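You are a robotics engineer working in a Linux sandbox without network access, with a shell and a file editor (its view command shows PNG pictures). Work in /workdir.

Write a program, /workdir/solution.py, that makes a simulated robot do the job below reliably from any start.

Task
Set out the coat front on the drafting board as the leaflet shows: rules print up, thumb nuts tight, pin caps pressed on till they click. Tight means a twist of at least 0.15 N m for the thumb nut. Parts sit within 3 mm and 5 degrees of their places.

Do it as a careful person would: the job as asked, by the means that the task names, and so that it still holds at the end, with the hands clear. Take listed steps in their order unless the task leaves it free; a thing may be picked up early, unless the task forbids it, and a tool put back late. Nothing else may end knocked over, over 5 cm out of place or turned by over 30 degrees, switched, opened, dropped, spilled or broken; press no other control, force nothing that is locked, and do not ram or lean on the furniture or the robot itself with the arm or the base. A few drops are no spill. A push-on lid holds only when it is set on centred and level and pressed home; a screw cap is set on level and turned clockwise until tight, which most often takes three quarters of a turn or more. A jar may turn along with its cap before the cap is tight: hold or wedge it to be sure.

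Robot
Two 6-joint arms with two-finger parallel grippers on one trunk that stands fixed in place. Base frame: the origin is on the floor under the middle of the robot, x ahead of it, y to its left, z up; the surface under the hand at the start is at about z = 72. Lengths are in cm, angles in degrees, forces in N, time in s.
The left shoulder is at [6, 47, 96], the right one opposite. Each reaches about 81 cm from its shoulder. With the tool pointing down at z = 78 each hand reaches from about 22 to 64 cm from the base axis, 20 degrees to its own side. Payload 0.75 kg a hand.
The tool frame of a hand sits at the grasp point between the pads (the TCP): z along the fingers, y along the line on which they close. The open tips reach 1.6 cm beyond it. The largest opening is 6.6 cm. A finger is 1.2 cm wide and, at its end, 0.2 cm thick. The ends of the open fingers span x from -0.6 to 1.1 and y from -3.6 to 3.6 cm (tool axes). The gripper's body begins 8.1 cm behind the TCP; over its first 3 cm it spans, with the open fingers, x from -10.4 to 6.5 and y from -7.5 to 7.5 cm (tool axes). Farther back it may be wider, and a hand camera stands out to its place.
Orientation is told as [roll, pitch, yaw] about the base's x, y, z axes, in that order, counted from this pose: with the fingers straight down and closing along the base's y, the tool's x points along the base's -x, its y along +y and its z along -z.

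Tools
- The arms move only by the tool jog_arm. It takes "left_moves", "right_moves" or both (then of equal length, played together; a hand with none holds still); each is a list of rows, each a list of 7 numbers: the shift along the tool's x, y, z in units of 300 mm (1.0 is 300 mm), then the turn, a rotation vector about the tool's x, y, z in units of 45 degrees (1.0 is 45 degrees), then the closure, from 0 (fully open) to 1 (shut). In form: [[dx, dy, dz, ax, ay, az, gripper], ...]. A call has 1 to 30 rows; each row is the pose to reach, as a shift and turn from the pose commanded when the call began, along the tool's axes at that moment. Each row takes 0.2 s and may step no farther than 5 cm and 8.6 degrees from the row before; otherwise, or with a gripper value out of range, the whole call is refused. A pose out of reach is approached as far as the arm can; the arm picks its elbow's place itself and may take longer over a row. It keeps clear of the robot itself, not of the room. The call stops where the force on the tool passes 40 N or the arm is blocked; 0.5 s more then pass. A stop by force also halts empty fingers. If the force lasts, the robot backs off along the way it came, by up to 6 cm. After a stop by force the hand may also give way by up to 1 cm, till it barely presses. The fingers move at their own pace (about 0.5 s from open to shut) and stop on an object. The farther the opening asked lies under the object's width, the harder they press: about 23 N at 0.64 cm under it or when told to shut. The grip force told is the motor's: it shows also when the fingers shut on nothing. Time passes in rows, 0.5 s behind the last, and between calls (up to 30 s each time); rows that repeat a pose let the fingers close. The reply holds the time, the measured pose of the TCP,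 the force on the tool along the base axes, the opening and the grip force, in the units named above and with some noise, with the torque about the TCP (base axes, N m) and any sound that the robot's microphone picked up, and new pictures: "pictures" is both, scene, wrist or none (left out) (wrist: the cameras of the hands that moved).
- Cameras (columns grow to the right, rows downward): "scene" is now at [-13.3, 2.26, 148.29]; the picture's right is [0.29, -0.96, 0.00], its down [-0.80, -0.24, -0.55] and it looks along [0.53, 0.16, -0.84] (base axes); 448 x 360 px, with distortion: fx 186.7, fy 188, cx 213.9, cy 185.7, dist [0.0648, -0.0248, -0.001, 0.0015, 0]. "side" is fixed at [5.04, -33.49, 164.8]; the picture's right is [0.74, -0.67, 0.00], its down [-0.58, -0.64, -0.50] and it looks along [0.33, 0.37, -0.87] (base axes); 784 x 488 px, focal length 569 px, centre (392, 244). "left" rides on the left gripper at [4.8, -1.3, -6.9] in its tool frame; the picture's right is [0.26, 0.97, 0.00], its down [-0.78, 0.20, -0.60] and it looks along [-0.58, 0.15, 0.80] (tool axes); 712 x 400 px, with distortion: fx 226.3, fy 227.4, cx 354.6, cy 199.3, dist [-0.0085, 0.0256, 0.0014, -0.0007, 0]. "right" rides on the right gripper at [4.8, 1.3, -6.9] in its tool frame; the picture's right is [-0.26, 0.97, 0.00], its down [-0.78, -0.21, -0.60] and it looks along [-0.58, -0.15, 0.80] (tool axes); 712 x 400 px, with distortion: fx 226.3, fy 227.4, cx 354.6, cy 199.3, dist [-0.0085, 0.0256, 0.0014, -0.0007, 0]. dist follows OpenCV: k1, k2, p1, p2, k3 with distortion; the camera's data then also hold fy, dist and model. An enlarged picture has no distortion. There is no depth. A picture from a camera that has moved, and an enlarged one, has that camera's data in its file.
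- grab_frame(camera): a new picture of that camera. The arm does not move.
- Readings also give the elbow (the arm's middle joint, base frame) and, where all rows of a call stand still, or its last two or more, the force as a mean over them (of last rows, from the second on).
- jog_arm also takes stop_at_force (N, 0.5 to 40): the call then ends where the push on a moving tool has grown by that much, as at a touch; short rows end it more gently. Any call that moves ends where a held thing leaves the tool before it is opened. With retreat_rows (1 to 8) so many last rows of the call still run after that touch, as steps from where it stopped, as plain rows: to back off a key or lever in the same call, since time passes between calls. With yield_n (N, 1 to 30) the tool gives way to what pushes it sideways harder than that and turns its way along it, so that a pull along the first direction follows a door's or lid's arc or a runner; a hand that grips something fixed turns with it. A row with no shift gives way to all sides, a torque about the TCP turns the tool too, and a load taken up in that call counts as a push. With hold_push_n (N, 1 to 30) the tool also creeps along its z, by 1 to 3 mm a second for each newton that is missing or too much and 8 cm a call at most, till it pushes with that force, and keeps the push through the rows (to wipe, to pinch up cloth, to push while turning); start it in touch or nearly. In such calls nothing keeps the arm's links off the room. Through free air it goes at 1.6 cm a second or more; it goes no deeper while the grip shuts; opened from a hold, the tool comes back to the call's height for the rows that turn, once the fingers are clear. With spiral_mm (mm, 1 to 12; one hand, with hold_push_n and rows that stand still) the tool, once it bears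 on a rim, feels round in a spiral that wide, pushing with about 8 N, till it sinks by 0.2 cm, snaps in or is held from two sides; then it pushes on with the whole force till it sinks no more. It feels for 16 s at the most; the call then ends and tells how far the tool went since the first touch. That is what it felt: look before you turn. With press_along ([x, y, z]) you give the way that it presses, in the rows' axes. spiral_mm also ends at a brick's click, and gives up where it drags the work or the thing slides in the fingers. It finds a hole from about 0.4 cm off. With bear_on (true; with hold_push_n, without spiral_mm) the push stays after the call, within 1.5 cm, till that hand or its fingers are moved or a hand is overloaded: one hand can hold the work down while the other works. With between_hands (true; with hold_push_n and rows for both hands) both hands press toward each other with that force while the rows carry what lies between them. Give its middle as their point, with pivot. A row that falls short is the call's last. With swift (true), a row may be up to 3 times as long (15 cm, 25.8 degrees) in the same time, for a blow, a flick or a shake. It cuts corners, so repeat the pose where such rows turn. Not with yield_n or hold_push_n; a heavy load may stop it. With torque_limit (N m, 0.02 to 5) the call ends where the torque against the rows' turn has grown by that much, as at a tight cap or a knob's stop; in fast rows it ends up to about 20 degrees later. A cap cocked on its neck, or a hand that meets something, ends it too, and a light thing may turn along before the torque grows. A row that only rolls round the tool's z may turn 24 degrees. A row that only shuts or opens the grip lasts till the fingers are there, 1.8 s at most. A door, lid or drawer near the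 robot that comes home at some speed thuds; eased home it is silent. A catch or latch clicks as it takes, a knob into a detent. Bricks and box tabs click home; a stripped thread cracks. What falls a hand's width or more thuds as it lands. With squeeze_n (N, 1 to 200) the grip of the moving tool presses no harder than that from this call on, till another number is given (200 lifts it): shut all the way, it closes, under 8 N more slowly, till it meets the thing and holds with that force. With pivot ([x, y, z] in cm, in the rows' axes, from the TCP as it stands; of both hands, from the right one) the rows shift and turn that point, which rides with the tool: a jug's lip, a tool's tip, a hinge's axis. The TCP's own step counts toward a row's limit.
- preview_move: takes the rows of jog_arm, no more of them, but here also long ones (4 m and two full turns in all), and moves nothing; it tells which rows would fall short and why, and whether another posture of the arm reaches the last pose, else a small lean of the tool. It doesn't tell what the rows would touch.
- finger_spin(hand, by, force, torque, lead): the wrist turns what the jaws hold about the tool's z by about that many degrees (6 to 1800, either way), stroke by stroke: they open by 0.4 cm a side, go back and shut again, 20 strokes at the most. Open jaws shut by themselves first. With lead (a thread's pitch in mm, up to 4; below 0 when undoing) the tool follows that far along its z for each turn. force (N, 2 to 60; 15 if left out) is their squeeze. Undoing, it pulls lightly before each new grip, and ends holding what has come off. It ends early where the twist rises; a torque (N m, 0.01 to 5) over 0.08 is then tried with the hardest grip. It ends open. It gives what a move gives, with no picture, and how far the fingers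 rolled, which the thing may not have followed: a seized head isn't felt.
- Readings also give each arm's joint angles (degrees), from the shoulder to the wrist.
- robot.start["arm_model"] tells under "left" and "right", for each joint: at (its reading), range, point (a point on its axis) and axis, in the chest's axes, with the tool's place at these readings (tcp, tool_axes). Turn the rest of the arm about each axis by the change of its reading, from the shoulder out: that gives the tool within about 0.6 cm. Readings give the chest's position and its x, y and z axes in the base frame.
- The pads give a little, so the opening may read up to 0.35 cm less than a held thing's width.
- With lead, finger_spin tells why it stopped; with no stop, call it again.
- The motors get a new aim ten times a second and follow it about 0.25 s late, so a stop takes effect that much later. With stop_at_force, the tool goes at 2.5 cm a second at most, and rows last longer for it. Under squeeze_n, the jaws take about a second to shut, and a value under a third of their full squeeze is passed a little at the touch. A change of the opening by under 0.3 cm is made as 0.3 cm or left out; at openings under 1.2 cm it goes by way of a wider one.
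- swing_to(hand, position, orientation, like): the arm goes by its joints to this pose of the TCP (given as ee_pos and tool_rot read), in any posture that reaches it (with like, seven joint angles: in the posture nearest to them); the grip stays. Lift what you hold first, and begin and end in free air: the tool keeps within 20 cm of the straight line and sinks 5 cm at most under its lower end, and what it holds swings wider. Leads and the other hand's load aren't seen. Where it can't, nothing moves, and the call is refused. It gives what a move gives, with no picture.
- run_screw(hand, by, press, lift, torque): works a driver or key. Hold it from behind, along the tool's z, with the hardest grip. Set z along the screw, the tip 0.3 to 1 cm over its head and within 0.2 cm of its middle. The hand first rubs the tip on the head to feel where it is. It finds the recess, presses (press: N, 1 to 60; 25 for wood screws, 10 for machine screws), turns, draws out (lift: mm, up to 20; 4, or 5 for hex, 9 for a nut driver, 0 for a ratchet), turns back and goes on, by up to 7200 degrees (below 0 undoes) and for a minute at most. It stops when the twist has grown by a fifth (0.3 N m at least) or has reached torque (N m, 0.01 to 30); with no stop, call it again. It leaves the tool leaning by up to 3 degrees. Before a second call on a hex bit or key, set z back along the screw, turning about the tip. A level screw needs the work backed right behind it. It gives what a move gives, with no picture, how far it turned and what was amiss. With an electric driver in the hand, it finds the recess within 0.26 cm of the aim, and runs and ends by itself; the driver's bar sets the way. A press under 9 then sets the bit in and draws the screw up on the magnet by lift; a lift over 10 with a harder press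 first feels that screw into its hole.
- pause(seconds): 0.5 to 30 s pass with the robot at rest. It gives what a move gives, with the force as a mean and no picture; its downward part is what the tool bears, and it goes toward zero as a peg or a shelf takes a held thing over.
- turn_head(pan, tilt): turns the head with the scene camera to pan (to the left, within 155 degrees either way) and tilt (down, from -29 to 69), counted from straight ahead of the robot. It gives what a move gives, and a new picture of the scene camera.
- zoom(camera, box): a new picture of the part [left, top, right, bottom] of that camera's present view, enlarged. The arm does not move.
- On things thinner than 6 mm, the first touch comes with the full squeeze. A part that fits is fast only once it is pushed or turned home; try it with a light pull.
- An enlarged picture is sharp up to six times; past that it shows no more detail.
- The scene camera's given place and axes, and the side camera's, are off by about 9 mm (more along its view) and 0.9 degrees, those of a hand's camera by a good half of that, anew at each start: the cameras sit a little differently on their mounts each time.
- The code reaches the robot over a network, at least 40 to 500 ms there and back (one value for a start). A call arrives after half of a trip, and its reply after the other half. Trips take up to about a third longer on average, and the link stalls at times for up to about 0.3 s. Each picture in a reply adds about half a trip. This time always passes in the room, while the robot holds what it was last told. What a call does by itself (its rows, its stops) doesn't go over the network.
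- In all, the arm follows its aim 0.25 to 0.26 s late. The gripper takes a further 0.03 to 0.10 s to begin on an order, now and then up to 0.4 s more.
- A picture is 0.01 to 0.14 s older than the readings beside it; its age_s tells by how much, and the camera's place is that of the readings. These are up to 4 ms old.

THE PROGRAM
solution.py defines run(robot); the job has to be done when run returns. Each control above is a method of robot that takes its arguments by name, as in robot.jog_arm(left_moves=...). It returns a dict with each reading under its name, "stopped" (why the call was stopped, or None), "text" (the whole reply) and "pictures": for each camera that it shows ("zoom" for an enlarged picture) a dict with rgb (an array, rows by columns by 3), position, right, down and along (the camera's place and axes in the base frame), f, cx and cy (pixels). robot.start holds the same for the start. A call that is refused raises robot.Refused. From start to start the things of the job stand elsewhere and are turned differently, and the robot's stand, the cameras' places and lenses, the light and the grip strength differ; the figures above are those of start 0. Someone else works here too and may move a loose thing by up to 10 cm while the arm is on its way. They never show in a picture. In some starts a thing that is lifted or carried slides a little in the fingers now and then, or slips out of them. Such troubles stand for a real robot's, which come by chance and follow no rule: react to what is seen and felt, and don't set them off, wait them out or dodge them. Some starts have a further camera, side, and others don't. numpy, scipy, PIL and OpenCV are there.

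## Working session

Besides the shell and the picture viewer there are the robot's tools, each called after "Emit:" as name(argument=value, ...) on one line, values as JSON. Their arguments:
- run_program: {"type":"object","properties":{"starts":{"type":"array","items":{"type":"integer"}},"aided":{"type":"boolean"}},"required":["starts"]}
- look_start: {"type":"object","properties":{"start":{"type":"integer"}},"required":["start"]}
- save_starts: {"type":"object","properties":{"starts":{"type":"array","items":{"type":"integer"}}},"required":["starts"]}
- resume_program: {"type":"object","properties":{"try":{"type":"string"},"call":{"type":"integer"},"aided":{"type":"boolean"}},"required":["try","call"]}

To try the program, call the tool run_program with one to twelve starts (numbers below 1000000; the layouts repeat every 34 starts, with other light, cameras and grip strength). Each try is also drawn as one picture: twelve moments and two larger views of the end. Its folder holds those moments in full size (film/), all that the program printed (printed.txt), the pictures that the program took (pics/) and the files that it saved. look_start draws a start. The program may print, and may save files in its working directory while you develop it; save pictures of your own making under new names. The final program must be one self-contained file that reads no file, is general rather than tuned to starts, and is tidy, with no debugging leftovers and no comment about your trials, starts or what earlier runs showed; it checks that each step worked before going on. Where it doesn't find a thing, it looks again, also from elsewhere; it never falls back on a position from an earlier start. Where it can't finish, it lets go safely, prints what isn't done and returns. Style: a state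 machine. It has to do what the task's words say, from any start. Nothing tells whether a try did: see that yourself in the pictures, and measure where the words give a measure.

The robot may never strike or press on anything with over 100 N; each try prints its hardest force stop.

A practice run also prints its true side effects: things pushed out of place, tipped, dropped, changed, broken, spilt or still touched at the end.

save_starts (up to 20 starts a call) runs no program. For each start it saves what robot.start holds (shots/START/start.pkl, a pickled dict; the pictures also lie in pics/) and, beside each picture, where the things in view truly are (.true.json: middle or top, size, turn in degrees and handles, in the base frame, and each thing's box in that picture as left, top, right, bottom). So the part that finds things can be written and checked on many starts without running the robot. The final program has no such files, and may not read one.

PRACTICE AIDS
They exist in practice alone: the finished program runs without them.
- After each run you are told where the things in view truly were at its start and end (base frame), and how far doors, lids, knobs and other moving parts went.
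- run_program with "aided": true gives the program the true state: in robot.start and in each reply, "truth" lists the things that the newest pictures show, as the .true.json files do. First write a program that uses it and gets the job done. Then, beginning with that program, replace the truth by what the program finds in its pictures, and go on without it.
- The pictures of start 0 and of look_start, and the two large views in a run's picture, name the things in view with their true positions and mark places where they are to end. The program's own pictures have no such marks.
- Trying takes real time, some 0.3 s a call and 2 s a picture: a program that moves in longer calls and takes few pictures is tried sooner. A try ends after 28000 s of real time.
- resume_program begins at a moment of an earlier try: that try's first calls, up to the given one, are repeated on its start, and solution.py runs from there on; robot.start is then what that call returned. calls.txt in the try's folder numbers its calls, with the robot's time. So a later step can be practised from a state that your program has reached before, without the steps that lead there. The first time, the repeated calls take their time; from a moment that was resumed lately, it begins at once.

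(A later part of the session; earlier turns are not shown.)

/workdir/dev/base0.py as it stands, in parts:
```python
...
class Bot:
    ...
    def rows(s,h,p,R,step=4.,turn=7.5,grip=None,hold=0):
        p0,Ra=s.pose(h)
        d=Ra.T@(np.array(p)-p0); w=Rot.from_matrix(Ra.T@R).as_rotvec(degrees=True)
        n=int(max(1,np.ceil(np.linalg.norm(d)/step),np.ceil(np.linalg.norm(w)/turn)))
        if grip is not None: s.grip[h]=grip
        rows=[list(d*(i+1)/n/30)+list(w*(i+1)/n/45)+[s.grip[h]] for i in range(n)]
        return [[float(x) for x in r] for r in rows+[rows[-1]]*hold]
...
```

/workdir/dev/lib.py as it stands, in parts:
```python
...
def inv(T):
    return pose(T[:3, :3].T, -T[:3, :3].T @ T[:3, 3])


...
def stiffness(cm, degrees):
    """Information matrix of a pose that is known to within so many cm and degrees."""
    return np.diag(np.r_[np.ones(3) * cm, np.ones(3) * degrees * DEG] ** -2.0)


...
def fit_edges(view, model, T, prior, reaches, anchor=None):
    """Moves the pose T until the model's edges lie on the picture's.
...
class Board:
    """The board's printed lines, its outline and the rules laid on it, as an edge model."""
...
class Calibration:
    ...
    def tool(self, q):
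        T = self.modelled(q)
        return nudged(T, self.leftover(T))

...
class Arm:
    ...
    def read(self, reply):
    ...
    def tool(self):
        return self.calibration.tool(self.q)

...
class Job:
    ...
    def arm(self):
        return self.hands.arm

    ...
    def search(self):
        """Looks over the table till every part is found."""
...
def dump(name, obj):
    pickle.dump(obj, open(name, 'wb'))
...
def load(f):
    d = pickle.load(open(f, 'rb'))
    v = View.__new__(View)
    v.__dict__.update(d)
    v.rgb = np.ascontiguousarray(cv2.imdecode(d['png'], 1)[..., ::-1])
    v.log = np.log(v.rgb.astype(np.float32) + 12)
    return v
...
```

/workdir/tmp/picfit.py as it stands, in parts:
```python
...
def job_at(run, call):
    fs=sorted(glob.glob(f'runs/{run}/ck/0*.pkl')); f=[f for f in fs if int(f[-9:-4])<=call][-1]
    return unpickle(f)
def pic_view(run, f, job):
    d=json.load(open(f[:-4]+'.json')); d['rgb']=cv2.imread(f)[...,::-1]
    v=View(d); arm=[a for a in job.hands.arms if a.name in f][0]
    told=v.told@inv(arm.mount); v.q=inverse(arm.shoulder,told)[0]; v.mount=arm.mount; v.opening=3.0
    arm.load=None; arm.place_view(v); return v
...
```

```bash
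cd /workdir && cat > tmp/moved.py <<'E'
import re,glob,numpy as np
# where a part was first seen, and where it was found after a failed look
for f in sorted(glob.glob('runs/03[27]_*/out.txt')+glob.glob('runs/042_*/out.txt')):
    L=open(f).read().splitlines()
    for i,l in enumerate(L):
        m=re.match(r'!! SETBACK in LOCATE (.*) -> CHOOSE',l)
        if not m or 'peg' in l: continue
        name=m[1]
        j=max(k for k in range(i) if name+' locate' in L[k])
        v=[np.array(x.split(),float) for x in re.findall(r'\[([^\]]*)\]',L[j])]
        was=v[0]-v[1][:3]/10
        sc=[x for x in L[j:i+14] if x.startswith('  scan '+name) and float(x.split('[')[0].split()[-2])>0.6]
        t=[x for x in L[:i] if x.startswith('==')][-1].split()[-1]
        print(f[5:16],t,name,'was',was.round(1),L[j].split('locate')[1][:10],'now',[x.split(name)[1] for x in sc][:2])
E
python3 tmp/moved.py
```

```text
032_start0/ 1875.5 thumb nut was [39.3 23.5 76.1]  0.10 1.00 now [' 0.91 1.00 [38.21 24.94 76.56]']
032_start1/ 3582.1 pin cap was [51.1 35.4 74.4]  0.16 1.00 now []
032_start1/ 3809.4 pin cap was [58.2 17.6 75.1]  0.31 1.00 now []
032_start10 308.0 long rule was [45.6 62.9 71.8]  0.22 1.00 now [' 0.99 1.00 [46.37 61.51 73.8 ]']
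032_start10 1237.5 thumb nut was [ 40.3 -13.5  72.8]  0.00 1.00 now [' 0.91 1.00 [42.47 -5.28 73.8 ]']
032_start19 1369.1 thumb nut was [ 43.9 -23.2  72.9]  0.00 1.00 now [' 0.92 1.00 [ 48.62 -27.97  73.81]']
032_start2/ 381.3 long rule was [41.9 53.9 71.6]  0.22 0.87 now [' 0.95 0.61 [42.96 41.46 74.29]']
032_start21 269.3 long rule was [43.8 62.1 71.9]  0.20 1.00 now [' 0.99 1.00 [44.29 60.67 73.79]']
032_start21 1017.7 thumb nut was [40.9 -7.2 72.8]  0.00 1.00 now [' 0.97 1.00 [ 46.14 -12.5   73.79]']
032_start27 2317.4 thumb nut was [52.5 26.1 75.5]  0.16 1.00 now [' 0.70 1.00 [51.17 24.89 76.11]']
032_start3/ 285.0 long rule was [44.3 58.3 71.8]  0.45 0.96 now [' 0.97 0.96 [44.98 56.85 73.82]']
037_start34 721.0 pocket rule was [ 45.8 -23.3  76.8]  0.15 1.00 now [' 0.98 0.93 [ 50.61 -21.43  73.78]']
037_start38 916.8 pocket rule was [61.2 29.  73.4]  0.17 0.93 now []
037_start38 1863.3 thumb nut was [ 49.7 -17.7  72.8]  0.00 1.00 now [' 0.97 1.00 [ 54.85 -20.91  73.86]']
037_start46 1761.7 thumb nut was [ 44.8 -31.7  72.9]  0.09 1.00 now [' 0.95 0.81 [ 48.69 -23.17  73.88]']
037_start54 1007.1 thumb nut was [ 41.6 -17.1  72.8]  0.00 1.00 now [' 0.97 1.00 [ 46.22 -23.4   73.85]']
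037_start59 2680.4 pin cap was [ 34.4 -17.4  72.7]  0.00 1.00 now [' 0.93 1.00 [ 41.4  -21.16  73.68]']
037_start61 372.1 long rule was [43.1 54.3 72.4]  0.25 1.00 now [' 0.96 0.95 [43.44 53.34 73.79]']
037_start61 1760.8 thumb nut was [ 39.3 -27.4  72.8]  0.00 1.00 now [' 0.84 0.88 [ 41.3  -19.3   73.84]']
037_start63 2296.6 pin cap was [ 29.5 -19.   72.7]  0.00 1.00 now [' 0.94 1.00 [ 36.87 -23.02  73.62]']
037_start66 227.0 long rule was [45.3 40.7 71.8]  0.12 1.00 now [' 0.96 0.88 [44.81 42.06 73.82]']
042_start41 620.0 pocket rule was [ 51.6 -10.6  71.9]  0.12 1.00 now [' 0.98 0.88 [ 51.2  -12.09  73.71]']
042_start50 287.5 long rule was [44.6 63.8 72.3]  0.27 1.00 now [' 0.99 0.98 [44.98 62.86 73.79]']
042_start50 2439.3 pin cap was [49.3 58.9 73.7]  0.16 1.00 now []
042_start50 2562.2 pin cap was [58.4 10.8 74.6]  0.08 1.00 now []
042_start50 2594.3 pin cap was [56.8 11.4 73.5]  0.07 1.00 now []
042_start51 283.2 long rule was [41.3 62.2 71.8]  0.37 1.00 now [' 0.95 0.96 [41.95 60.82 73.76]']
042_start56 251.8 long rule was [48.8 62.9 71.7]  0.31 1.00 now [' 0.86 0.91 [49.47 61.46 73.83]']
042_start56 2448.1 pin cap was [33.   1.2 72. ]  0.16 1.00 now [' 0.94 1.00 [31.02  2.32 72.95]']
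042_start81 348.1 long rule was [45.3 63.2 72. ]  0.22 1.00 now [' 0.96 1.00 [45.78 61.96 73.85]']
```

```bash
cd /workdir && ls shots | tr '\n' ' '; cat > tmp/moved2.py <<'E'
import re,glob,json,numpy as np
def truth(l):
    out={}
    for f in glob.glob(f'shots/{l}/**/*.true.json',recursive=True):
        d=json.load(open(f)); d=d if isinstance(d,list) else d['things']
        for t in d: out[(t['name'],tuple(t['centre']))]=1
    return list(out)
for f in sorted(glob.glob('runs/03[27]_*/out.txt')+glob.glob('runs/042_*/out.txt')):
    s=int(re.search(r'start(\d+)',f)[1]); tr=truth(s%34)
    L=open(f).read().splitlines()
    end=next((i for i,l in enumerate(L) if l.startswith('plan ')),len(L))
    res=[]
    for name in ('thumb nut','pin cap','button peg'):
        seen=[np.array(re.search(r'\[([^\]]*)\]',l)[1].split(),float) for l in L[:end] if l.startswith('  scan '+name) and float(l.split('[')[0].split()[-2])>0.66]
        for n,c in tr:
            if n==name and seen and min(np.linalg.norm(np.array(c[:2])-p[:2]) for p in seen)>1.5: res.append((name,c))
    print(f[5:16],len(tr),res)
E
python3 tmp/moved2.py
```

```text
0 1 10 11 12 13 14 15 16 17 18 19 2 20 21 22 23 24 25 26 27 28 29 3 30 31 32 33 4 5 6 7 8 9 032_start0/ 16 []
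032_start1/ 16 []
032_start10 16 []
032_start11 16 []
032_start14 16 []
032_start19 16 [('button peg', (33.6, -42.2, 72.8))]
032_start2/ 16 []
032_start21 16 [('thumb nut', (40.2, -21.1, 73.5))]
032_start27 16 [('thumb nut', (39.5, -11.5, 73.5)), ('thumb nut', (39.5, -17.5, 73.5)), ('thumb nut', (39.5, -23.5, 73.5)), ('thumb nut', (39.5, -29.5, 73.5)), ('pin cap', (34.8, -10.9, 73.6)), ('button peg', (30.3, -9.0, 74.3)), ('button peg', (27.5, -22.6, 73.1))]
032_start3/ 16 []
032_start33 16 []
032_start8/ 16 [('thumb nut', (44.1, -6.7, 73.5)), ('thumb nut', (43.9, -11.8, 73.5)), ('thumb nut', (43.9, -17.8, 73.5)), ('thumb nut', (44.0, -23.8, 73.5))]
037_start34 16 []
037_start38 16 [('button peg', (36.4, -30.7, 72.9))]
037_start39 16 []
037_start42 16 []
037_start43 16 [('thumb nut', (44.5, -6.5, 73.5)), ('thumb nut', (44.5, -12.5, 73.5)), ('thumb nut', (44.5, -18.5, 73.5)), ('thumb nut', (44.5, -24.5, 73.5)), ('pin cap', (39.8, -5.9, 73.6)), ('button peg', (33.7, -6.3, 74.3)), ('button peg', (50.3, -28.5, 73.5))]
037_start46 16 []
037_start47 16 []
037_start54 16 [('thumb nut', (39.5, -11.5, 73.5)), ('thumb nut', (39.5, -17.5, 73.5)), ('thumb nut', (39.5, -23.5, 73.5)), ('thumb nut', (39.5, -29.5, 73.5)), ('pin cap', (34.8, -10.9, 73.6)), ('button peg', (30.1, -31.1, 74.3)), ('button peg', (28.3, -24.6, 74.3))]
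037_start59 16 [('thumb nut', (39.7, -10.0, 73.5)), ('thumb nut', (39.5, -17.5, 73.5)), ('thumb nut', (39.5, -23.5, 73.5)), ('thumb nut', (39.1, -28.5, 73.5)), ('pin cap', (34.8, -10.9, 73.6)), ('button peg', (29.6, -15.4, 74.3)), ('button peg', (35.5, -33.5, 73.5))]
037_start61 16 [('thumb nut', (39.5, -11.5, 73.5)), ('thumb nut', (39.5, -17.5, 73.5)), ('thumb nut', (39.5, -23.5, 73.5)), ('thumb nut', (39.5, -29.5, 73.5)), ('pin cap', (34.8, -10.9, 73.6)), ('button peg', (30.3, -9.0, 74.3)), ('button peg', (27.5, -22.6, 73.1))]
037_start63 16 []
037_start66 16 []
042_start40 16 [('thumb nut', (39.5, -6.5, 73.5)), ('thumb nut', (39.5, -12.5, 73.5)), ('thumb nut', (39.5, -18.5, 73.5)), ('thumb nut', (40.9, -25.2, 73.5)), ('pin cap', (34.8, -5.9, 73.6))]
042_start41 16 []
042_start49 16 [('thumb nut', (39.8, -13.1, 73.5)), ('thumb nut', (39.5, -17.5, 73.5)), ('thumb nut', (39.5, -23.5, 73.5)), ('thumb nut', (40.1, -27.5, 73.5)), ('pin cap', (34.8, -10.9, 73.6)), ('button peg', (27.1, -27.0, 73.5)), ('button peg', (39.8, -32.9, 73.5))]
042_start50 16 [('thumb nut', (39.5, -1.5, 73.5)), ('thumb nut', (39.5, -7.5, 73.5)), ('thumb nut', (39.5, -13.5, 73.5)), ('thumb nut', (39.5, -18.5, 73.5)), ('pin cap', (34.8, -0.9, 73.6)), ('button peg', (28.4, 0.7, 74.3)), ('button peg', (28.9, -17.6, 74.3))]
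042_start51 16 []
042_start52 16 []
042_start56 16 []
042_start57 16 [('thumb nut', (39.5, -11.5, 73.5)), ('thumb nut', (40.0, -16.6, 73.5)), ('thumb nut', (39.5, -23.5, 73.5)), ('thumb nut', (38.7, -27.8, 73.5)), ('pin cap', (34.8, -10.9, 73.6))]
042_start68 16 []
042_start72 16 [('button peg', (36.4, -30.7, 72.9))]
042_start76 16 []
042_start81 16 [('thumb nut', (39.5, -1.5, 73.5)), ('thumb nut', (39.5, -7.5, 73.5)), ('thumb nut', (39.5, -13.5, 73.5)), ('thumb nut', (39.5, -19.5, 73.5)), ('pin cap', (34.8, -0.9, 73.6)), ('button peg', (31.1, -20.4, 74.3))]
```

```bash
cd /workdir && for r in 032_start10 032_start19 032_start21 037_start38 037_start46 037_start54 037_start59 037_start61 037_start63; do echo "$r: $(grep -B22 -E 'SETBACK in LOCATE (thumb|pin cap).* -> CHOOSE' runs/$r/out.txt | grep -E 'checkpoint' | tail -1) | $(ls runs/$r/film | tr '\n' ' ' | sed 's/[0-9]*_//g;s/.png//g')"; done; python3 - <<'E'
import cv2,glob,numpy as np
fs=sorted(glob.glob('/workdir/runs/037_start59/film/*.png'))
ims=[cv2.imread(f) for f in fs]; print(ims[0].shape)
E
```

```text
032_start10: == checkpoint call 592 t 1229.7 PLAN 8 thumb nut | 0s 56s 119s 244s 390s 603s 832s 1029s 1275s 1751s 2154s 2579s 
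032_start19: == checkpoint call 772 t 1353.9 PLAN 8 thumb nut | 0s 67s 173s 275s 450s 854s 1058s 1453s 1789s 2201s 3005s 3226s 
032_start21: == checkpoint call 561 t 1008.5 PLAN 8 thumb nut | 0s 69s 134s 220s 344s 546s 887s 1110s 1376s 1699s 2095s 2533s 
037_start38: == checkpoint call 923 t 1859.9 PLAN 8 thumb nut | 0s 87s 200s 491s 840s 1153s 1577s 2158s 2805s 3449s 4025s 4661s 
037_start46: == checkpoint call 991 t 1757.0 PLAN 8 thumb nut | 0s 57s 158s 257s 405s 780s 963s 1319s 1625s 2009s 2740s 2931s 
037_start54: == checkpoint call 581 t 1002.8 PLAN 8 thumb nut | 0s 62s 126s 256s 400s 613s 844s 1048s 1291s 1771s 2177s 2602s 
037_start59: == checkpoint call 1237 t 2666.6 PLAN 13 pin cap | 0s 84s 158s 322s 503s 848s 1045s 1435s 1766s 2410s 2814s 3212s 
037_start61: == checkpoint call 949 t 1749.6 PLAN 8 thumb nut | 0s 61s 166s 261s 507s 786s 1079s 1328s 1816s 2237s 2901s 3191s 
037_start63: == checkpoint call 1161 t 2283.4 PLAN 14 pin cap | 0s 62s 121s 257s 403s 614s 844s 1043s 1290s 1778s 2187s 2619s 
(400, 640, 3)
```

```bash
cd /workdir && python3 build.py && cat tmp/picfit.py tmp/sub.py && cat src/20_view.py && ls runs/042_start72/pics | head -5 && ls runs/042_start72/pics | wc -l
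```

```text
2236 lines
import sys,glob,os,json
os.environ['OFFLINE']='1'
sys.path[:0]=['dev','tmp']
from lib import *
def job_at(run, call):
    fs=sorted(glob.glob(f'runs/{run}/ck/0*.pkl')); f=[f for f in fs if int(f[-9:-4])<=call][-1]
    return unpickle(f)
def pic_view(run, f, job):
    d=json.load(open(f[:-4]+'.json')); d['rgb']=cv2.imread(f)[...,::-1]
    v=View(d); arm=[a for a in job.hands.arms if a.name in f][0]
    told=v.told@inv(arm.mount); v.q=inverse(arm.shoulder,told)[0]; v.mount=arm.mount; v.opening=3.0
    arm.load=None; arm.place_view(v); return v
if __name__=='__main__':
    run=sys.argv[1]
    for f in sorted(glob.glob(f'runs/{run}/pics/*_left.png')+glob.glob(f'runs/{run}/pics/*_right.png'), key=lambda f:int(os.path.basename(f).split('_')[0])):
        n=int(os.path.basename(f).split('_')[0])
        if not int(sys.argv[2])<=n<=int(sys.argv[3]): continue
        job=job_at(run,n); v=pic_view(run,f,job)
        b=fit_edges(v,job.board,job.board.T,stiffness(.5,1),(6,3,2)); v.camera=job.board.T@inv(b.T)@v.camera; v.tool=job.board.T@inv(b.T)@v.tool
        th=[t for t in job.things if t.shape.name==sys.argv[4] and t.place][0]
        fit=th.shape.fit(v,th.T,th.shape.doubt(th.T,.05,.3,3),(6,3,2))
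        if fit.in_sight>.5: print(n,os.path.basename(f),b.agreeing,'%.2f %.2f'%(fit.merit,fit.in_sight),(apply(fit.T,th.shape.holes)-apply(th.T,th.shape.holes))[:,2]*10, apply(inv(job.board.T)@th.T,th.shape.holes)[:,1])
def sub(f,a,b):
    t=open(f).read(); assert t.count(a)==1,(f,a,t.count(a)); open(f,'w').write(t.replace(a,b))
def cut(f,a,b,new):
    t=open(f).read(); i=t.index(a); j=t.index(b,i+1) if b else len(t); open(f,'w').write(t[:i]+new+t[j:])


# ----------------------------------------------------------------------------
# Pictures, and fitting a model's edges to them
# ----------------------------------------------------------------------------

class View:
    """A picture with its camera's pose; for a hand camera also the hand's."""

    def __init__(self, picture):
        self.rgb = np.ascontiguousarray(picture['rgb'])
        self.focal = np.array([picture['f'], picture.get('fy', picture['f'])])
        self.centre = np.array([picture['cx'], picture['cy']]) - 0.5
        self.dist = np.array(picture.get('dist', np.zeros(5)), float)
        u, _, vt = np.linalg.svd(np.array([picture[k] for k in ('right', 'down', 'along')], float).T)
        self.told = self.camera = pose(u @ vt, picture['position'])
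        self.tool = self.opening = self.q = None
        self.log = np.log(self.rgb.astype(np.float32) + 12)

    def project(self, points):
        P = apply(inv(self.camera), points)
        depth = np.maximum(P[..., 2], 0.01)
        x, y, k = P[..., 0] / depth, P[..., 1] / depth, self.dist
        r = np.minimum(x * x + y * y, 4)
        gain = 1 + r * (k[0] + r * k[1])
        bend = (x * x + y * y) < 4
        return np.stack([x * gain + bend * (2 * k[2] * x * y + k[3] * (r + 2 * x * x)),
                         y * gain + bend * (k[2] * (r + 2 * y * y) + 2 * k[3] * x * y)], -1) * self.focal + self.centre

    def behind_fingers(self, points, margin):
        tool = inv(self.tool)
        start, eye = apply(tool, points), apply(tool, self.camera[:3, 3])
        depth = np.linspace(TIP, eye[2] + 0.3, 28)
        share = (depth - start[:, 2:]) / (eye[2] - start[:, 2:])
        x, y = (start[:, k:k + 1] + share * (eye[k] - start[:, k:k + 1]) for k in (0, 1))
        x, y = np.abs(x - PAD), np.abs(y) - self.opening / 2
        half, inner, outer = finger_section(depth)
        return ((share > 0) & (x < half + margin) & (y > inner - margin) & (y < outer + margin)).any(1)

    def shows(self, points, margin=0.15):
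        """Which points lie inside the picture, and not behind this hand's own fingers."""
        u = self.project(points)
        seen = ((u > 3) & (u < np.array(self.rgb.shape[1::-1]) - 4)).all(-1)
        if self.tool is not None and seen.any():
            seen[seen] = ~self.behind_fingers(np.asarray(points)[seen], margin)
        return seen

    def sample(self, image, pixels):
        pixels = np.clip(pixels, -9, 9999).astype(np.float32)
        return cv2.remap(image, pixels[..., 0], pixels[..., 1], cv2.INTER_LINEAR, borderMode=cv2.BORDER_REPLICATE)

    def plan(self, image, centre, half, scale):
        """The level square around centre seen from above (rows along x), and its points."""
        steps = np.arange(-round(half * scale), round(half * scale) + 1) / scale
        points = grid(steps, steps, [0]).reshape(len(steps), len(steps), 3) + centre
        return self.sample(image, self.project(points)), points


class Fit:
    """A pose fitted to a picture, with its information matrix and the share of edges that agree."""

    def __init__(self, T, information=np.zeros((6, 6)), kinds=np.zeros(0, int), agrees=np.zeros(0, bool)):
        self.T, self.information, self.kinds, self.agrees = T, information, kinds, agrees
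        self.seen, self.agreeing = len(agrees), int(agrees.sum())
        self.share = self.agreeing / max(self.seen, 1)
        self.merit = self.in_sight = 0.0

    def __lt__(self, other):
        return self.merit < other.merit


def fit_edges(view, model, T, prior, reaches, anchor=None):
    """Moves the pose T until the model's edges lie on the picture's.

    The model gives edge points with their direction and outward normal, and scores the
    profiles across them. prior ties the pose to anchor; reaches are search widths in pixels.
    """
    anchor = T if anchor is None else anchor
    for reach in reaches:
        points, along, outward, kinds = model.edges(view, T)
        if len(points) < 6:
            return Fit(T)
        world = apply(T, points)
        pixels = view.project(world)
        slope = np.stack([view.project(world + 1e-3 * e) - pixels for e in np.eye(3)], -1) * 1e3
        tangent = np.einsum('nij,nj->ni', slope, along @ T[:3, :3].T)
        tangent /= np.linalg.norm(tangent, axis=1, keepdims=True) + 1e-9
        normal = tangent[:, ::-1] * [-1, 1]
        scale = np.einsum('ni,nij,nj->n', normal, slope, outward @ T[:3, :3].T)
        normal *= np.where(scale < 0, -1, 1)[:, None]
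        offsets = np.arange(-reach - 6, reach + 6.1, 0.5)
        line = pixels[:, None] + normal[:, None] * offsets[:, None]
        profiles = sum(view.sample(model.image(view), line + side * tangent[:, None]) for side in (-1, 0, 1)) / 3
        score, strength = model.score(profiles, np.arange(12, len(offsets) - 12), kinds, np.abs(scale))
        before, at, after = score[:, :-2], score[:, 1:-1], score[:, 2:]
        peaks = np.where((at >= before) & (at > after), strength[:, 1:-1], 0)
        places = offsets[13:-13] + 0.25 * np.clip((after - before) / np.maximum(2 * at - before - after, 1e-6), -1, 1)
        gradient = np.einsum('ni,nij->nj', normal, slope)
        spread, rows = max(0.3 * reach, 0.8), np.arange(len(points))
        for _ in range(4):
            world = apply(T, points)
            now = ((view.project(world) - pixels) * normal).sum(1)
            votes = peaks * np.exp(-0.5 * ((places - now[:, None]) / spread) ** 2)
            best = votes.argmax(1)
            miss, vote = places[rows, best] - now, votes[rows, best]
            weight = vote / (vote + 0.15) / (spread ** 2 + miss ** 2)
            J = np.c_[gradient, np.cross(world - T[:3, 3], gradient)]
            information = J.T @ (J * weight[:, None])
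            T = nudged(T, np.linalg.solve(information + prior, J.T @ (weight * miss) + prior @ twist_between(T, anchor)))
    agrees = (vote > 0.1) & (np.abs(miss) < 1.0 + view.focal[0] / 2000)
    fit = Fit(T, information, kinds, agrees)
    fit.marks = (view.project(apply(T, points)), agrees)  #D
    return fit


def polyline(corners, step, closed=False):
    """Evenly spaced points along a plane polyline with their direction and right-hand normal."""
    corners = np.array(corners, float)
    pieces = []
    for a, b in zip(corners, np.roll(corners, -1, 0)[:None if closed else -1]):
        length = np.linalg.norm(b - a)
        count = max(1, round(length / step))
        d = (b - a) / length
        xy = a + (np.arange(count)[:, None] + 0.5) / count * (b - a)
        pieces.append(np.c_[xy, np.tile([0, d[0], d[1], 0, d[1], -d[0], 0], (count, 1))])
    return np.vstack(pieces)


def circle(centre, radius, count, start=0.0, sweep=2 * np.pi):
    angles = start + sweep * np.arange(count) / count
    return np.array(centre) + radius * np.c_[np.cos(angles), np.sin(angles)]


def rectangle(centre, length, width):
    return np.array(centre) + np.array([[1, 1], [-1, 1], [-1, -1], [1, -1]]) * [length / 2, width / 2]
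000_left.json
000_left.png
000_right.json
000_right.png
000_scene.json
1038
```

```bash
cd /workdir && cat > tmp/share.py <<'E'
import sys; sys.path[:0]=['tmp']
from picfit import *
import re
# per placed rule: edge points seen and share agreeing, in every hand picture of a run
run=sys.argv[1]; rows=[]
ck=sorted(int(f[-9:-4]) for f in glob.glob(f'runs/{run}/ck/0*.pkl')); last=None
txt=open(f'runs/{run}/text.txt').read()
blocks={int(b.split()[0]):b for b in re.split(r'(?m)^#(?=\d+ )',txt)[1:]}
calls=[n for n,b in sorted(blocks.items()) if "'pictures': 'wrist'" in b.splitlines()[0] or b.split()[1]=='zoom']
fs=sorted([f for f in glob.glob(f'runs/{run}/pics/*.png') if not os.path.basename(f).startswith('000')], key=lambda f:int(os.path.basename(f).split('_')[0]))
for f in fs:
    n=int(os.path.basename(f).split('_')[0])
    if not re.search('_(left|right).png',f) or not int(sys.argv[2])<=n<=int(sys.argv[3]) or n<ck[0]: continue
    c=max(k for k in ck if k<=n)
    job=job_at(run,c); arm=[a for a in job.hands.arms if a.name in f][0]; load=arm.load,arm.hold
    v=pic_view(run,f,job)
    m=re.search(arm.name+r'_opening: (\S+)',blocks.get(n,'')); v.opening=float(m[1]) if m else 3
    if load[0]: load[0].T=v.tool@inv(load[1])
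    b=fit_edges(v,job.board,job.board.T,stiffness(.5,1),(6,3,2))
    out=[]
    for k in np.unique(b.kinds[b.kinds>=Board.RULE]):
        a=b.agrees[b.kinds==k]; out.append((job.things[k-Board.RULE].shape.name[:4],len(a),a.mean()))
    if out: rows.append((n,b.seen,b.share,b.agrees[b.kinds<Board.RULE].mean() if (b.kinds<Board.RULE).any() else 0,out))
pickle.dump(rows,open(f'tmp/share_{run}.pkl','wb'))
for n,seen,share,own,out in rows:
    if len(sys.argv)>4 or any(k>=20 and s<0.5 for _,k,s in out) and share>.55: print(run[4:],n,seen,'%.2f %.2f'%(share,own),' '.join('%s %d %.2f'%o for o in out if len(sys.argv)>4 or o[1]>=20 and o[2]<.5))
print(run,len(rows),'views')
E
ls runs/042_start72/pics | grep png | sort -n | sed -n 60,66p; (python3 tmp/share.py 042_start72 300 520 all 2>&1 | cut -c1-150 > tmp/a.txt &  python3 tmp/share.py 042_start40 300 400 all 2>&1 | cut -c1-170 > tmp/b.txt; wait); cat tmp/a.txt tmp/b.txt
```

```text
090_zoom.png
091_zoom.png
092_zoom.png
093_zoom.png
094_zoom.png
095_zoom.png
096_zoom.png
start72 305 242 0.57 0.56 long 71 0.73 ches 22 0.05 long 8 0.62
start72 312 228 0.64 0.65 long 70 0.77 ches 20 0.05 long 5 0.80
start72 319 106 0.86 1.00 long 30 1.00 ches 13 0.00 long 24 0.92
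start72 325 114 0.98 0.97 long 69 0.99 long 9 1.00
start72 328 141 0.83 0.74 long 66 0.97 long 21 0.62
start72 340 97 0.96 0.84 long 50 0.98 ches 27 1.00 long 1 1.00
start72 344 348 0.93 1.00 long 50 0.74 ches 61 0.87 long 72 0.93
start72 345 458 0.83 1.00 top  54 0.02 long 73 0.92 ches 61 0.77 long 65 0.95
start72 346 35 0.40 0.36 top  11 0.45 long 2 0.50
start72 356 259 0.59 0.57 top  61 0.31 long 29 0.38 ches 25 0.96 long 50 0.90
start72 358 241 0.61 0.52 top  60 0.45 long 28 0.39 ches 24 0.96 long 42 0.95
start72 369 204 0.69 0.48 top  59 0.83 long 27 0.41 ches 15 0.93 long 36 0.97
start72 373 496 0.98 1.00 top  58 1.00 long 77 0.95 ches 59 0.92 long 71 0.97
start72 374 252 0.28 0.27 top  40 0.70 long 6 0.67 ches 26 0.04 long 64 0.11
start72 387 475 0.98 1.00 top  58 1.00 long 63 0.94 ches 59 0.90 long 59 0.98
start72 401 162 0.65 0.84 long 35 0.94 ches 4 1.00 pock 61 0.36 long 6 0.00
start72 404 161 0.75 0.93 long 36 0.92 ches 3 1.00 pock 61 0.49 long 5 0.40
start72 416 130 0.94 1.00 long 22 1.00 ches 3 1.00 pock 56 0.86
start72 420 195 0.90 0.93 long 32 1.00 pock 53 0.89 long 12 0.50
start72 421 131 0.60 0.84 top  5 1.00 long 21 0.52 ches 11 1.00 pock 30 0.13 long 14 0.43
start72 433 175 0.89 0.97 long 33 1.00 pock 54 0.91 long 14 0.14
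start72 435 236 0.32 0.52 top  37 0.00 long 5 0.60 ches 43 0.00 pock 32 0.62 long 24 0.12
start72 447 156 0.96 0.96 long 22 1.00 pock 53 0.92 long 12 1.00
start72 448 146 0.84 1.00 long 14 0.79 pock 45 0.56 long 4 0.75
start72 449 21 0.86 1.00 pock 9 0.67 long 6 1.00
start72 463 229 0.46 0.35 top  57 0.42 long 44 0.84 ches 9 0.56 pock 10 0.30 long 3 0.00
start72 471 181 0.45 0.13 top  40 0.50 long 39 0.85 ches 14 0.79 pock 12 0.58
start72 477 194 0.58 0.73 long 17 0.82 wais 61 0.11 pock 29 0.86 long 14 1.00
start72 487 124 0.85 1.00 top  16 0.06 long 45 0.96 ches 28 1.00 pock 18 0.89 long 4 1.00
start72 491 118 0.81 0.86 top  13 0.46 long 43 0.95 ches 26 0.81 wais 1 0.00 pock 16 0.62 long 5 1.00
start72 502 111 0.79 0.93 top  12 0.00 long 36 1.00 ches 27 0.93 pock 16 0.50 long 6 1.00
start72 505 116 0.80 0.86 top  14 0.36 long 41 0.95 ches 27 0.89 pock 16 0.56 long 4 1.00
start72 520 96 0.84 1.00 top  5 0.00 long 35 1.00 ches 21 0.81 pock 12 0.50 long 9 1.00
042_start72 33 views
start40 302 235 0.74 0.85 long 42 0.93 top  28 0.82 long 26 0.31 ches 38 0.45
start40 309 397 0.60 0.70 long 36 0.75 top  30 1.00 long 64 0.52 ches 56 0.41 wais 61 0.31
start40 317 242 0.54 0.64 long 40 0.25 long 28 0.57 ches 10 1.00 wais 54 0.46
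start40 320 241 0.47 0.40 long 41 0.24 long 28 0.82 ches 9 1.00 wais 54 0.52
start40 326 230 0.47 0.51 long 41 0.29 long 25 0.68 ches 8 1.00 wais 54 0.35
start40 329 224 0.54 0.62 long 40 0.28 long 25 0.40 ches 2 0.00 wais 54 0.69
start40 339 144 0.87 1.00 long 9 1.00 long 25 0.36 ches 3 1.00 wais 49 0.94
start40 344 138 0.91 1.00 long 16 1.00 long 24 0.46 wais 34 1.00
start40 348 168 0.90 0.95 long 29 0.90 top  3 0.67 ches 12 0.83 wais 19 0.74
start40 360 236 0.73 0.88 long 15 0.93 top  35 0.86 long 28 0.39 ches 38 0.47 wais 37 0.73
start40 367 217 0.74 0.90 long 13 1.00 top  28 0.89 long 27 0.30 ches 39 0.46 wais 37 0.81
start40 375 96 0.84 1.00 long 4 1.00 top  38 0.95 long 19 0.53 ches 3 0.00 wais 10 0.90
start40 381 38 0.71 0.93 long 8 0.62 ches 1 1.00 wais 14 0.50
start40 383 39 0.85 0.88 long 8 1.00 ches 2 0.00 wais 13 0.85
start40 399 41 0.83 1.00 long 5 0.60 long 7 0.71 wais 9 0.67
042_start40 15 views
```

```bash
cd /workdir && cat > tmp/share.py <<'E'
import sys; sys.path[:0]=['tmp']
from picfit import *
import re
run=sys.argv[1]; rows=[]; call=0; state=''
for l in open(f'runs/{run}/out.txt'):
    m=re.match(r'== checkpoint call (\d+) t \S+ (\w+)',l)
    if m: call=int(m[1]); state=m[2]
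    m=re.match(r'== ([A-Z_]+) call',l)
    if m: state=m[1]
    m=re.match(r'(\d+) .*(refit|locate|search)',l)
    if not m or not call: continue
    f=glob.glob(f'runs/{run}/v/{int(m[1]):04d}_*')[0]; v=load(f)
    if v.focal[0]>300: continue
    job=job_at(run,call); th=job.thing
    if th and v.inputs and th.shape.name==v.inputs[0][0] and not th.place: th.T=v.inputs[0][5]
    if th and state=='CHECK' and not th.place: th.T=v.inputs[0][5]
    b=fit_edges(v,job.board,job.board.T,stiffness(.5,1),(6,3,2))
    out=[]
    for k in np.unique(b.kinds[b.kinds>=Board.RULE]):
        a=b.agrees[b.kinds==k]; out.append((job.things[k-Board.RULE].shape.name[:4],len(a),a.mean()))
    if out: rows.append((int(m[1]),call,state,b.seen,b.share,b.agrees[b.kinds<Board.RULE].mean() if (b.kinds<Board.RULE).any() else 0,out))
pickle.dump(rows,open(f'tmp/share_{run}.pkl','wb'))
for n,call,state,seen,share,own,out in rows:
    if len(sys.argv)>2 and int(sys.argv[2])<=call<=int(sys.argv[3]) or len(sys.argv)==2 and any(k>=20 and s<0.55 for _,k,s in out): print(run[9:],n,call,state,seen,'%.2f %.2f'%(share,own),' '.join('%s %d %.2f'%o for o in out if len(sys.argv)>2 or o[1]>=20 and o[2]<.55))
print(run,len(rows),'views')
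E
(python3 tmp/share.py 042_start72 340 620 2>&1 | cut -c1-150 > tmp/a.txt &  python3 tmp/share.py 042_start40 290 520 2>&1 | cut -c1-170 > tmp/b.txt; wait); cat tmp/a.txt tmp/b.txt
```

```text
72 128 346 CARRY 103 1.00 1.00 long 41 1.00 ches 15 1.00 long 5 1.00
72 129 355 INSERT 108 1.00 1.00 long 43 1.00 ches 14 1.00 long 4 1.00
72 130 355 INSERT 84 0.96 1.00 long 23 0.87 ches 9 1.00
72 131 355 CHECK 165 0.93 1.00 long 31 0.74 long 15 0.73
72 132 374 CHECK 169 0.96 1.00 long 33 0.94 long 12 0.58
72 133 386 CHECK 171 0.99 1.00 long 33 0.97 long 14 1.00
72 134 399 LOCATE 146 0.84 1.00 long 14 0.79 pock 45 0.58 long 4 0.75
72 135 400 PICK 23 0.87 1.00 pock 10 0.70 long 6 1.00
72 136 400 CARRY 117 0.77 0.75 top  44 0.52 long 36 0.94 ches 27 0.96 pock 6 0.67
72 137 424 PICK 157 0.92 0.99 long 26 0.73 pock 22 0.86 long 23 0.96
72 138 424 CARRY 126 0.84 1.00 top  17 0.06 long 45 0.96 ches 29 1.00 pock 18 0.89 long 5 1.00
72 139 438 INSERT 121 0.80 0.85 top  14 0.43 long 43 0.95 ches 26 0.81 pock 16 0.56 long 9 1.00
72 140 438 INSERT 113 0.77 0.87 top  12 0.08 long 37 0.95 ches 27 0.89 pock 16 0.50 long 6 1.00
72 141 438 INSERT 115 0.80 0.83 top  13 0.38 long 40 0.95 ches 27 0.85 pock 16 0.56 long 7 1.00
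72 142 438 INSERT 98 0.83 1.00 top  5 0.00 long 35 1.00 ches 21 0.76 pock 13 0.54 long 9 0.89
72 143 438 CHECK 422 0.75 0.96 top  61 0.00 long 53 0.91 ches 53 0.87 pock 46 0.67 long 47 0.79
72 146 475 CARRY 116 0.73 1.00 top  12 0.00 long 10 1.00 ches 19 0.58 wais 4 0.75 pock 8 0.62 long 27 0.74
72 147 487 INSERT 108 0.80 1.00 top  10 0.10 long 9 0.56 ches 16 1.00 wais 4 1.00 pock 7 0.71 long 27 0.74
72 148 487 INSERT 111 0.77 1.00 top  10 0.10 long 9 0.89 ches 15 0.80 wais 5 0.60 pock 7 0.43 long 28 0.79
72 149 487 INSERT 112 0.71 1.00 top  12 0.08 long 11 0.73 ches 14 0.64 wais 5 0.60 pock 7 0.43 long 26 0.73
72 150 487 INSERT 108 0.75 1.00 top  11 0.09 long 9 0.67 ches 12 1.00 wais 6 0.67 pock 7 0.57 long 26 0.65
72 151 487 INSERT 106 0.79 1.00 top  11 0.09 long 9 0.78 ches 15 0.93 wais 5 0.80 pock 7 0.71 long 26 0.77
72 152 487 INSERT 103 0.70 0.90 top  8 0.00 long 5 0.80 ches 10 1.00 wais 7 0.57 pock 13 0.38 long 29 0.72
72 153 487 INSERT 109 0.72 1.00 top  14 0.07 long 11 0.82 ches 12 0.75 wais 5 0.80 pock 8 0.50 long 25 0.72
72 154 487 INSERT 109 0.77 1.00 top  9 0.11 long 9 0.89 ches 13 0.77 wais 5 0.80 pock 7 0.43 long 28 0.71
72 155 487 INSERT 109 0.77 1.00 top  12 0.08 long 11 0.73 ches 15 0.93 wais 5 0.80 pock 7 0.86 long 25 0.68
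72 156 487 INSERT 107 0.74 0.94 top  12 0.08 long 9 0.89 ches 12 0.92 wais 5 0.80 pock 8 0.62 long 25 0.64
72 157 487 INSERT 108 0.77 1.00 top  10 0.10 long 11 0.36 ches 16 0.94 wais 5 1.00 pock 7 0.71 long 26 0.77
72 158 487 INSERT 98 0.82 1.00 top  6 0.17 long 7 1.00 ches 15 0.80 wais 3 0.67 pock 6 0.50 long 28 0.79
72 160 487 LOCATE 382 0.76 0.97 top  61 0.07 long 44 0.91 ches 61 0.72 wais 26 0.92 long 40 0.82
72 162 579 CARRY 128 0.66 1.00 top  26 0.00 long 19 0.89 ches 5 0.80 wais 5 0.60 pock 9 0.78 long 20 0.50
72 163 591 INSERT 129 0.69 1.00 top  26 0.00 long 17 0.94 ches 5 0.80 wais 5 0.80 pock 9 0.78 long 21 0.57
72 164 591 INSERT 138 0.67 0.94 top  27 0.04 long 14 0.93 ches 7 0.86 wais 7 0.57 pock 14 0.71 long 20 0.65
72 165 591 CHECK 348 0.88 1.00 top  16 0.00 long 40 1.00 ches 51 0.88 wais 33 0.79 pock 23 0.61 long 37 0.89
72 168 611 CARRY 57 0.88 0.57 lape 3 1.00 long 8 1.00 wais 29 1.00 pock 1 1.00 long 2 0.50
042_start72 60 views
40 65 303 LOCATE 316 0.91 0.94 long 43 0.98 top  26 0.96 long 14 0.79 ches 42 0.76 wais 58 0.90
40 67 307 CARRY 164 0.93 1.00 long 24 0.92 top  33 0.94 long 8 0.62 ches 12 0.75 wais 22 0.95
40 68 327 PICK 261 0.90 0.85 long 31 0.94 top  30 1.00 long 23 0.96 ches 20 0.95 wais 51 0.90
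40 69 327 CARRY 41 0.88 1.00 long 3 1.00 long 5 1.00 wais 13 0.62
40 70 338 INSERT 41 0.95 1.00 long 3 1.00 long 5 0.80 wais 12 0.92
40 71 338 INSERT 44 0.86 1.00 long 3 1.00 long 7 0.71 wais 9 0.56
40 72 338 CHECK 398 0.65 0.98 long 46 0.98 top  61 0.26 long 52 0.69 ches 61 0.30 wais 49 0.33
40 73 360 CHECK 406 0.75 0.98 long 52 0.94 top  61 0.95 long 52 0.75 ches 61 0.30 wais 47 0.21
40 74 371 CHECK 404 0.74 0.98 long 52 0.94 top  61 0.97 long 52 0.71 ches 61 0.30 wais 46 0.13
40 75 384 LOCATE 378 0.75 0.93 long 35 1.00 long 35 0.54 ches 61 0.39 wais 59 0.54 pock 49 0.88
40 77 385 CARRY 126 0.79 0.91 long 15 0.80 top  17 1.00 long 8 0.62 wais 43 0.60
40 78 394 INSERT 116 0.69 0.85 long 14 0.86 top  20 0.65 long 8 0.75 wais 40 0.50
40 79 394 INSERT 110 0.54 0.83 long 12 0.67 top  20 0.55 long 7 0.57 ches 1 0.00 wais 40 0.28
40 80 394 INSERT 117 0.48 0.56 long 13 0.85 top  20 0.80 long 8 0.75 ches 1 0.00 wais 43 0.12
40 81 394 INSERT 106 0.43 0.43 long 11 0.82 top  18 1.00 long 7 0.57 ches 1 0.00 wais 41 0.07
40 82 394 INSERT 110 0.48 0.58 long 12 0.83 top  18 0.89 long 8 0.62 wais 41 0.10
40 83 394 INSERT 95 0.47 0.52 long 8 0.75 top  19 1.00 long 7 0.57 ches 1 0.00 wais 35 0.09
40 84 394 CHECK 193 0.66 1.00 long 19 0.95 top  32 0.59 long 39 0.85 ches 32 0.06 wais 10 0.00 pock 8 0.38
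40 85 439 CHECK 334 0.75 0.99 long 43 0.72 top  11 0.91 long 38 0.84 ches 51 0.27 wais 32 0.38 pock 22 0.73
40 86 450 LOCATE 160 0.90 1.00 long 26 1.00 top  29 1.00 lape 36 0.75 long 3 0.67 ches 20 0.70
40 88 454 CARRY 19 0.95 0.00 lape 6 0.83 long 13 1.00
40 89 469 PICK 93 0.62 0.88 long 5 1.00 lape 22 0.64 long 26 1.00 ches 32 0.19
40 90 469 CARRY 75 0.71 1.00 long 12 0.75 top  6 1.00 lape 14 0.50 long 13 0.85 ches 12 0.17
40 91 480 INSERT 67 0.78 1.00 long 10 1.00 top  6 1.00 lape 13 0.46 long 12 1.00 ches 10 0.20
40 92 480 INSERT 63 0.75 1.00 long 11 0.91 top  6 1.00 lape 12 0.42 long 11 0.82 ches 7 0.14
40 93 480 INSERT 64 0.81 1.00 long 11 1.00 top  6 1.00 lape 12 0.50 long 11 1.00 ches 7 0.14
40 94 480 INSERT 64 0.78 1.00 long 12 0.83 top  6 1.00 lape 12 0.50 long 12 0.92 ches 6 0.17
40 95 480 INSERT 64 0.81 1.00 long 10 0.90 top  5 1.00 lape 13 0.54 long 13 1.00 ches 6 0.17
40 96 480 INSERT 62 0.81 1.00 long 10 0.80 top  6 1.00 lape 13 0.54 long 12 1.00 ches 4 0.00
40 97 480 INSERT 70 0.73 1.00 long 11 0.73 top  6 1.00 lape 14 0.50 long 13 0.92 ches 9 0.11
40 98 480 INSERT 68 0.72 1.00 long 11 0.64 top  5 1.00 lape 13 0.54 long 13 1.00 ches 10 0.10
40 99 480 INSERT 68 0.76 1.00 long 10 0.90 top  6 1.00 lape 14 0.50 long 13 0.92 ches 8 0.12
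40 100 480 INSERT 58 0.81 1.00 long 10 0.70 top  4 1.00 lape 13 0.62 long 13 1.00 ches 3 0.00
40 101 480 INSERT 70 0.76 1.00 long 12 0.75 top  5 1.00 lape 14 0.57 long 13 1.00 ches 9 0.11
40 102 480 INSERT 63 0.75 1.00 long 10 0.80 top  6 1.00 lape 11 0.64 long 11 0.82 ches 10 0.20
40 103 480 CHECK 246 0.67 1.00 long 36 0.94 top  16 1.00 lape 38 0.34 long 3 0.00 ches 24 0.25 wais 40 0.23 pock 40 0.97
042_start40 112 views
```

```bash
cd /workdir && for s in 41 49 50 51 56 57 68 76 81 52; do echo 042_start$s; done | xargs -P2 -n1 python3 tmp/share.py 2>&1 | cut -c1-130 | head -90
```

```text
49 88 366 CHECK 394 0.81 1.00 top  61 0.25
49 100 439 CARRY 144 0.76 1.00 long 23 0.00
49 101 451 INSERT 139 0.73 1.00 long 23 0.00
49 102 451 INSERT 126 0.66 1.00 long 23 0.00 lape 21 0.52
042_start49 51 views
41 65 231 CHECK 256 0.80 1.00 long 22 0.55 top  52 0.52
41 73 300 CHECK 364 0.81 1.00 ches 51 0.53
41 85 355 CHECK 388 0.83 1.00 ches 57 0.54
41 87 392 CHECK 384 0.85 1.00 ches 56 0.54
41 91 416 INSERT 145 0.75 1.00 top  22 0.41
042_start41 58 views
51 67 297 INSERT 111 0.86 0.99 long 24 0.54
51 183 1289 SEARCH 386 0.87 1.00 pock 28 0.43
51 193 1298 LOCATE 244 0.79 1.00 lape 20 0.10
51 195 1301 SEARCH 316 0.86 0.98 top  21 0.52
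51 202 1307 LOCATE 201 0.81 1.00 lape 24 0.38 pock 21 0.38
51 206 1311 LOCATE 203 0.83 1.00 lape 25 0.48 pock 20 0.40
042_start51 60 views
50 63 251 CHECK 249 0.84 1.00 long 26 0.31
50 69 291 CHECK 409 0.83 0.99 long 51 0.47
50 82 388 CARRY 158 0.78 0.94 wais 43 0.37
50 83 397 INSERT 143 0.77 0.92 wais 43 0.40
50 85 397 INSERT 146 0.80 0.96 wais 42 0.38
50 86 397 INSERT 140 0.73 0.90 wais 43 0.37
50 165 1332 SEARCH 471 0.85 1.00 ches 30 0.43 pock 37 0.49
50 171 1332 SEARCH 425 0.81 0.96 pock 40 0.50
50 173 1332 SEARCH 201 0.83 1.00 wais 34 0.53
50 174 1332 SEARCH 476 0.85 1.00 top  20 0.10 ches 30 0.43
50 175 1332 SEARCH 322 0.81 1.00 ches 26 0.42 pock 40 0.45
50 179 1332 SEARCH 197 0.77 0.98 pock 35 0.46
50 183 1332 SEARCH 244 0.81 0.98 lape 20 0.35 wais 30 0.47
50 213 1332 SEARCH 373 0.88 1.00 top  20 0.45
50 216 1332 SEARCH 348 0.87 1.00 lape 48 0.33
50 221 1332 SEARCH 348 0.87 0.99 wais 49 0.53
50 230 1400 SEARCH 404 0.87 0.99 lape 20 0.35
50 237 1400 SEARCH 274 0.92 0.99 lape 33 0.45
50 238 1400 SEARCH 193 0.78 1.00 lape 48 0.33
50 243 1414 SEARCH 410 0.86 0.99 lape 22 0.32
50 248 1414 SEARCH 289 0.92 0.99 lape 35 0.49
50 254 1414 SEARCH 342 0.86 0.99 lape 47 0.47
50 272 1414 SEARCH 334 0.87 0.96 long 41 0.41
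50 277 1414 SEARCH 379 0.82 1.00 wais 32 0.25 armh 24 0.42
50 283 1414 SEARCH 135 0.84 1.00 lape 37 0.51
50 287 1414 SEARCH 245 0.80 0.97 lape 21 0.43 wais 31 0.45
042_start50 95 views
042_start56 58 views
57 95 471 LOCATE 382 0.90 0.99 long 30 0.50
042_start57 56 views
68 201 1423 SEARCH 338 0.89 0.94 pock 31 0.52
68 208 1423 SEARCH 329 0.83 0.94 wais 28 0.54
68 214 1423 SEARCH 334 0.84 0.97 ches 22 0.50
68 232 1468 SEARCH 334 0.90 0.93 armh 21 0.48
68 245 1498 SEARCH 319 0.88 0.95 pock 38 0.53
68 253 1498 SEARCH 284 0.86 0.94 pock 33 0.39
68 260 1498 SEARCH 389 0.84 0.96 ches 22 0.36
042_start68 82 views
76 97 330 INSERT 115 0.86 1.00 ches 23 0.48
76 121 527 INSERT 111 0.87 1.00 lape 20 0.50
76 251 1731 SEARCH 286 0.91 1.00 lape 44 0.48
76 255 1731 SEARCH 302 0.89 0.99 armh 20 0.45
76 264 1731 SEARCH 384 0.83 0.96 armh 38 0.53
76 270 1731 SEARCH 256 0.82 1.00 long 25 0.40
76 271 1731 SEARCH 337 0.81 1.00 long 47 0.51
76 296 1848 LOCATE 278 0.86 0.97 pock 24 0.54
042_start76 77 views
81 59 198 CHECK 105 0.83 1.00 long 23 0.52
81 62 219 CARRY 155 0.76 0.84 long 26 0.46
81 63 237 PICK 159 0.84 0.99 long 22 0.23
81 88 414 LOCATE 321 0.83 0.98 wais 43 0.51
042_start81 51 views
042_start52 20 views
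```

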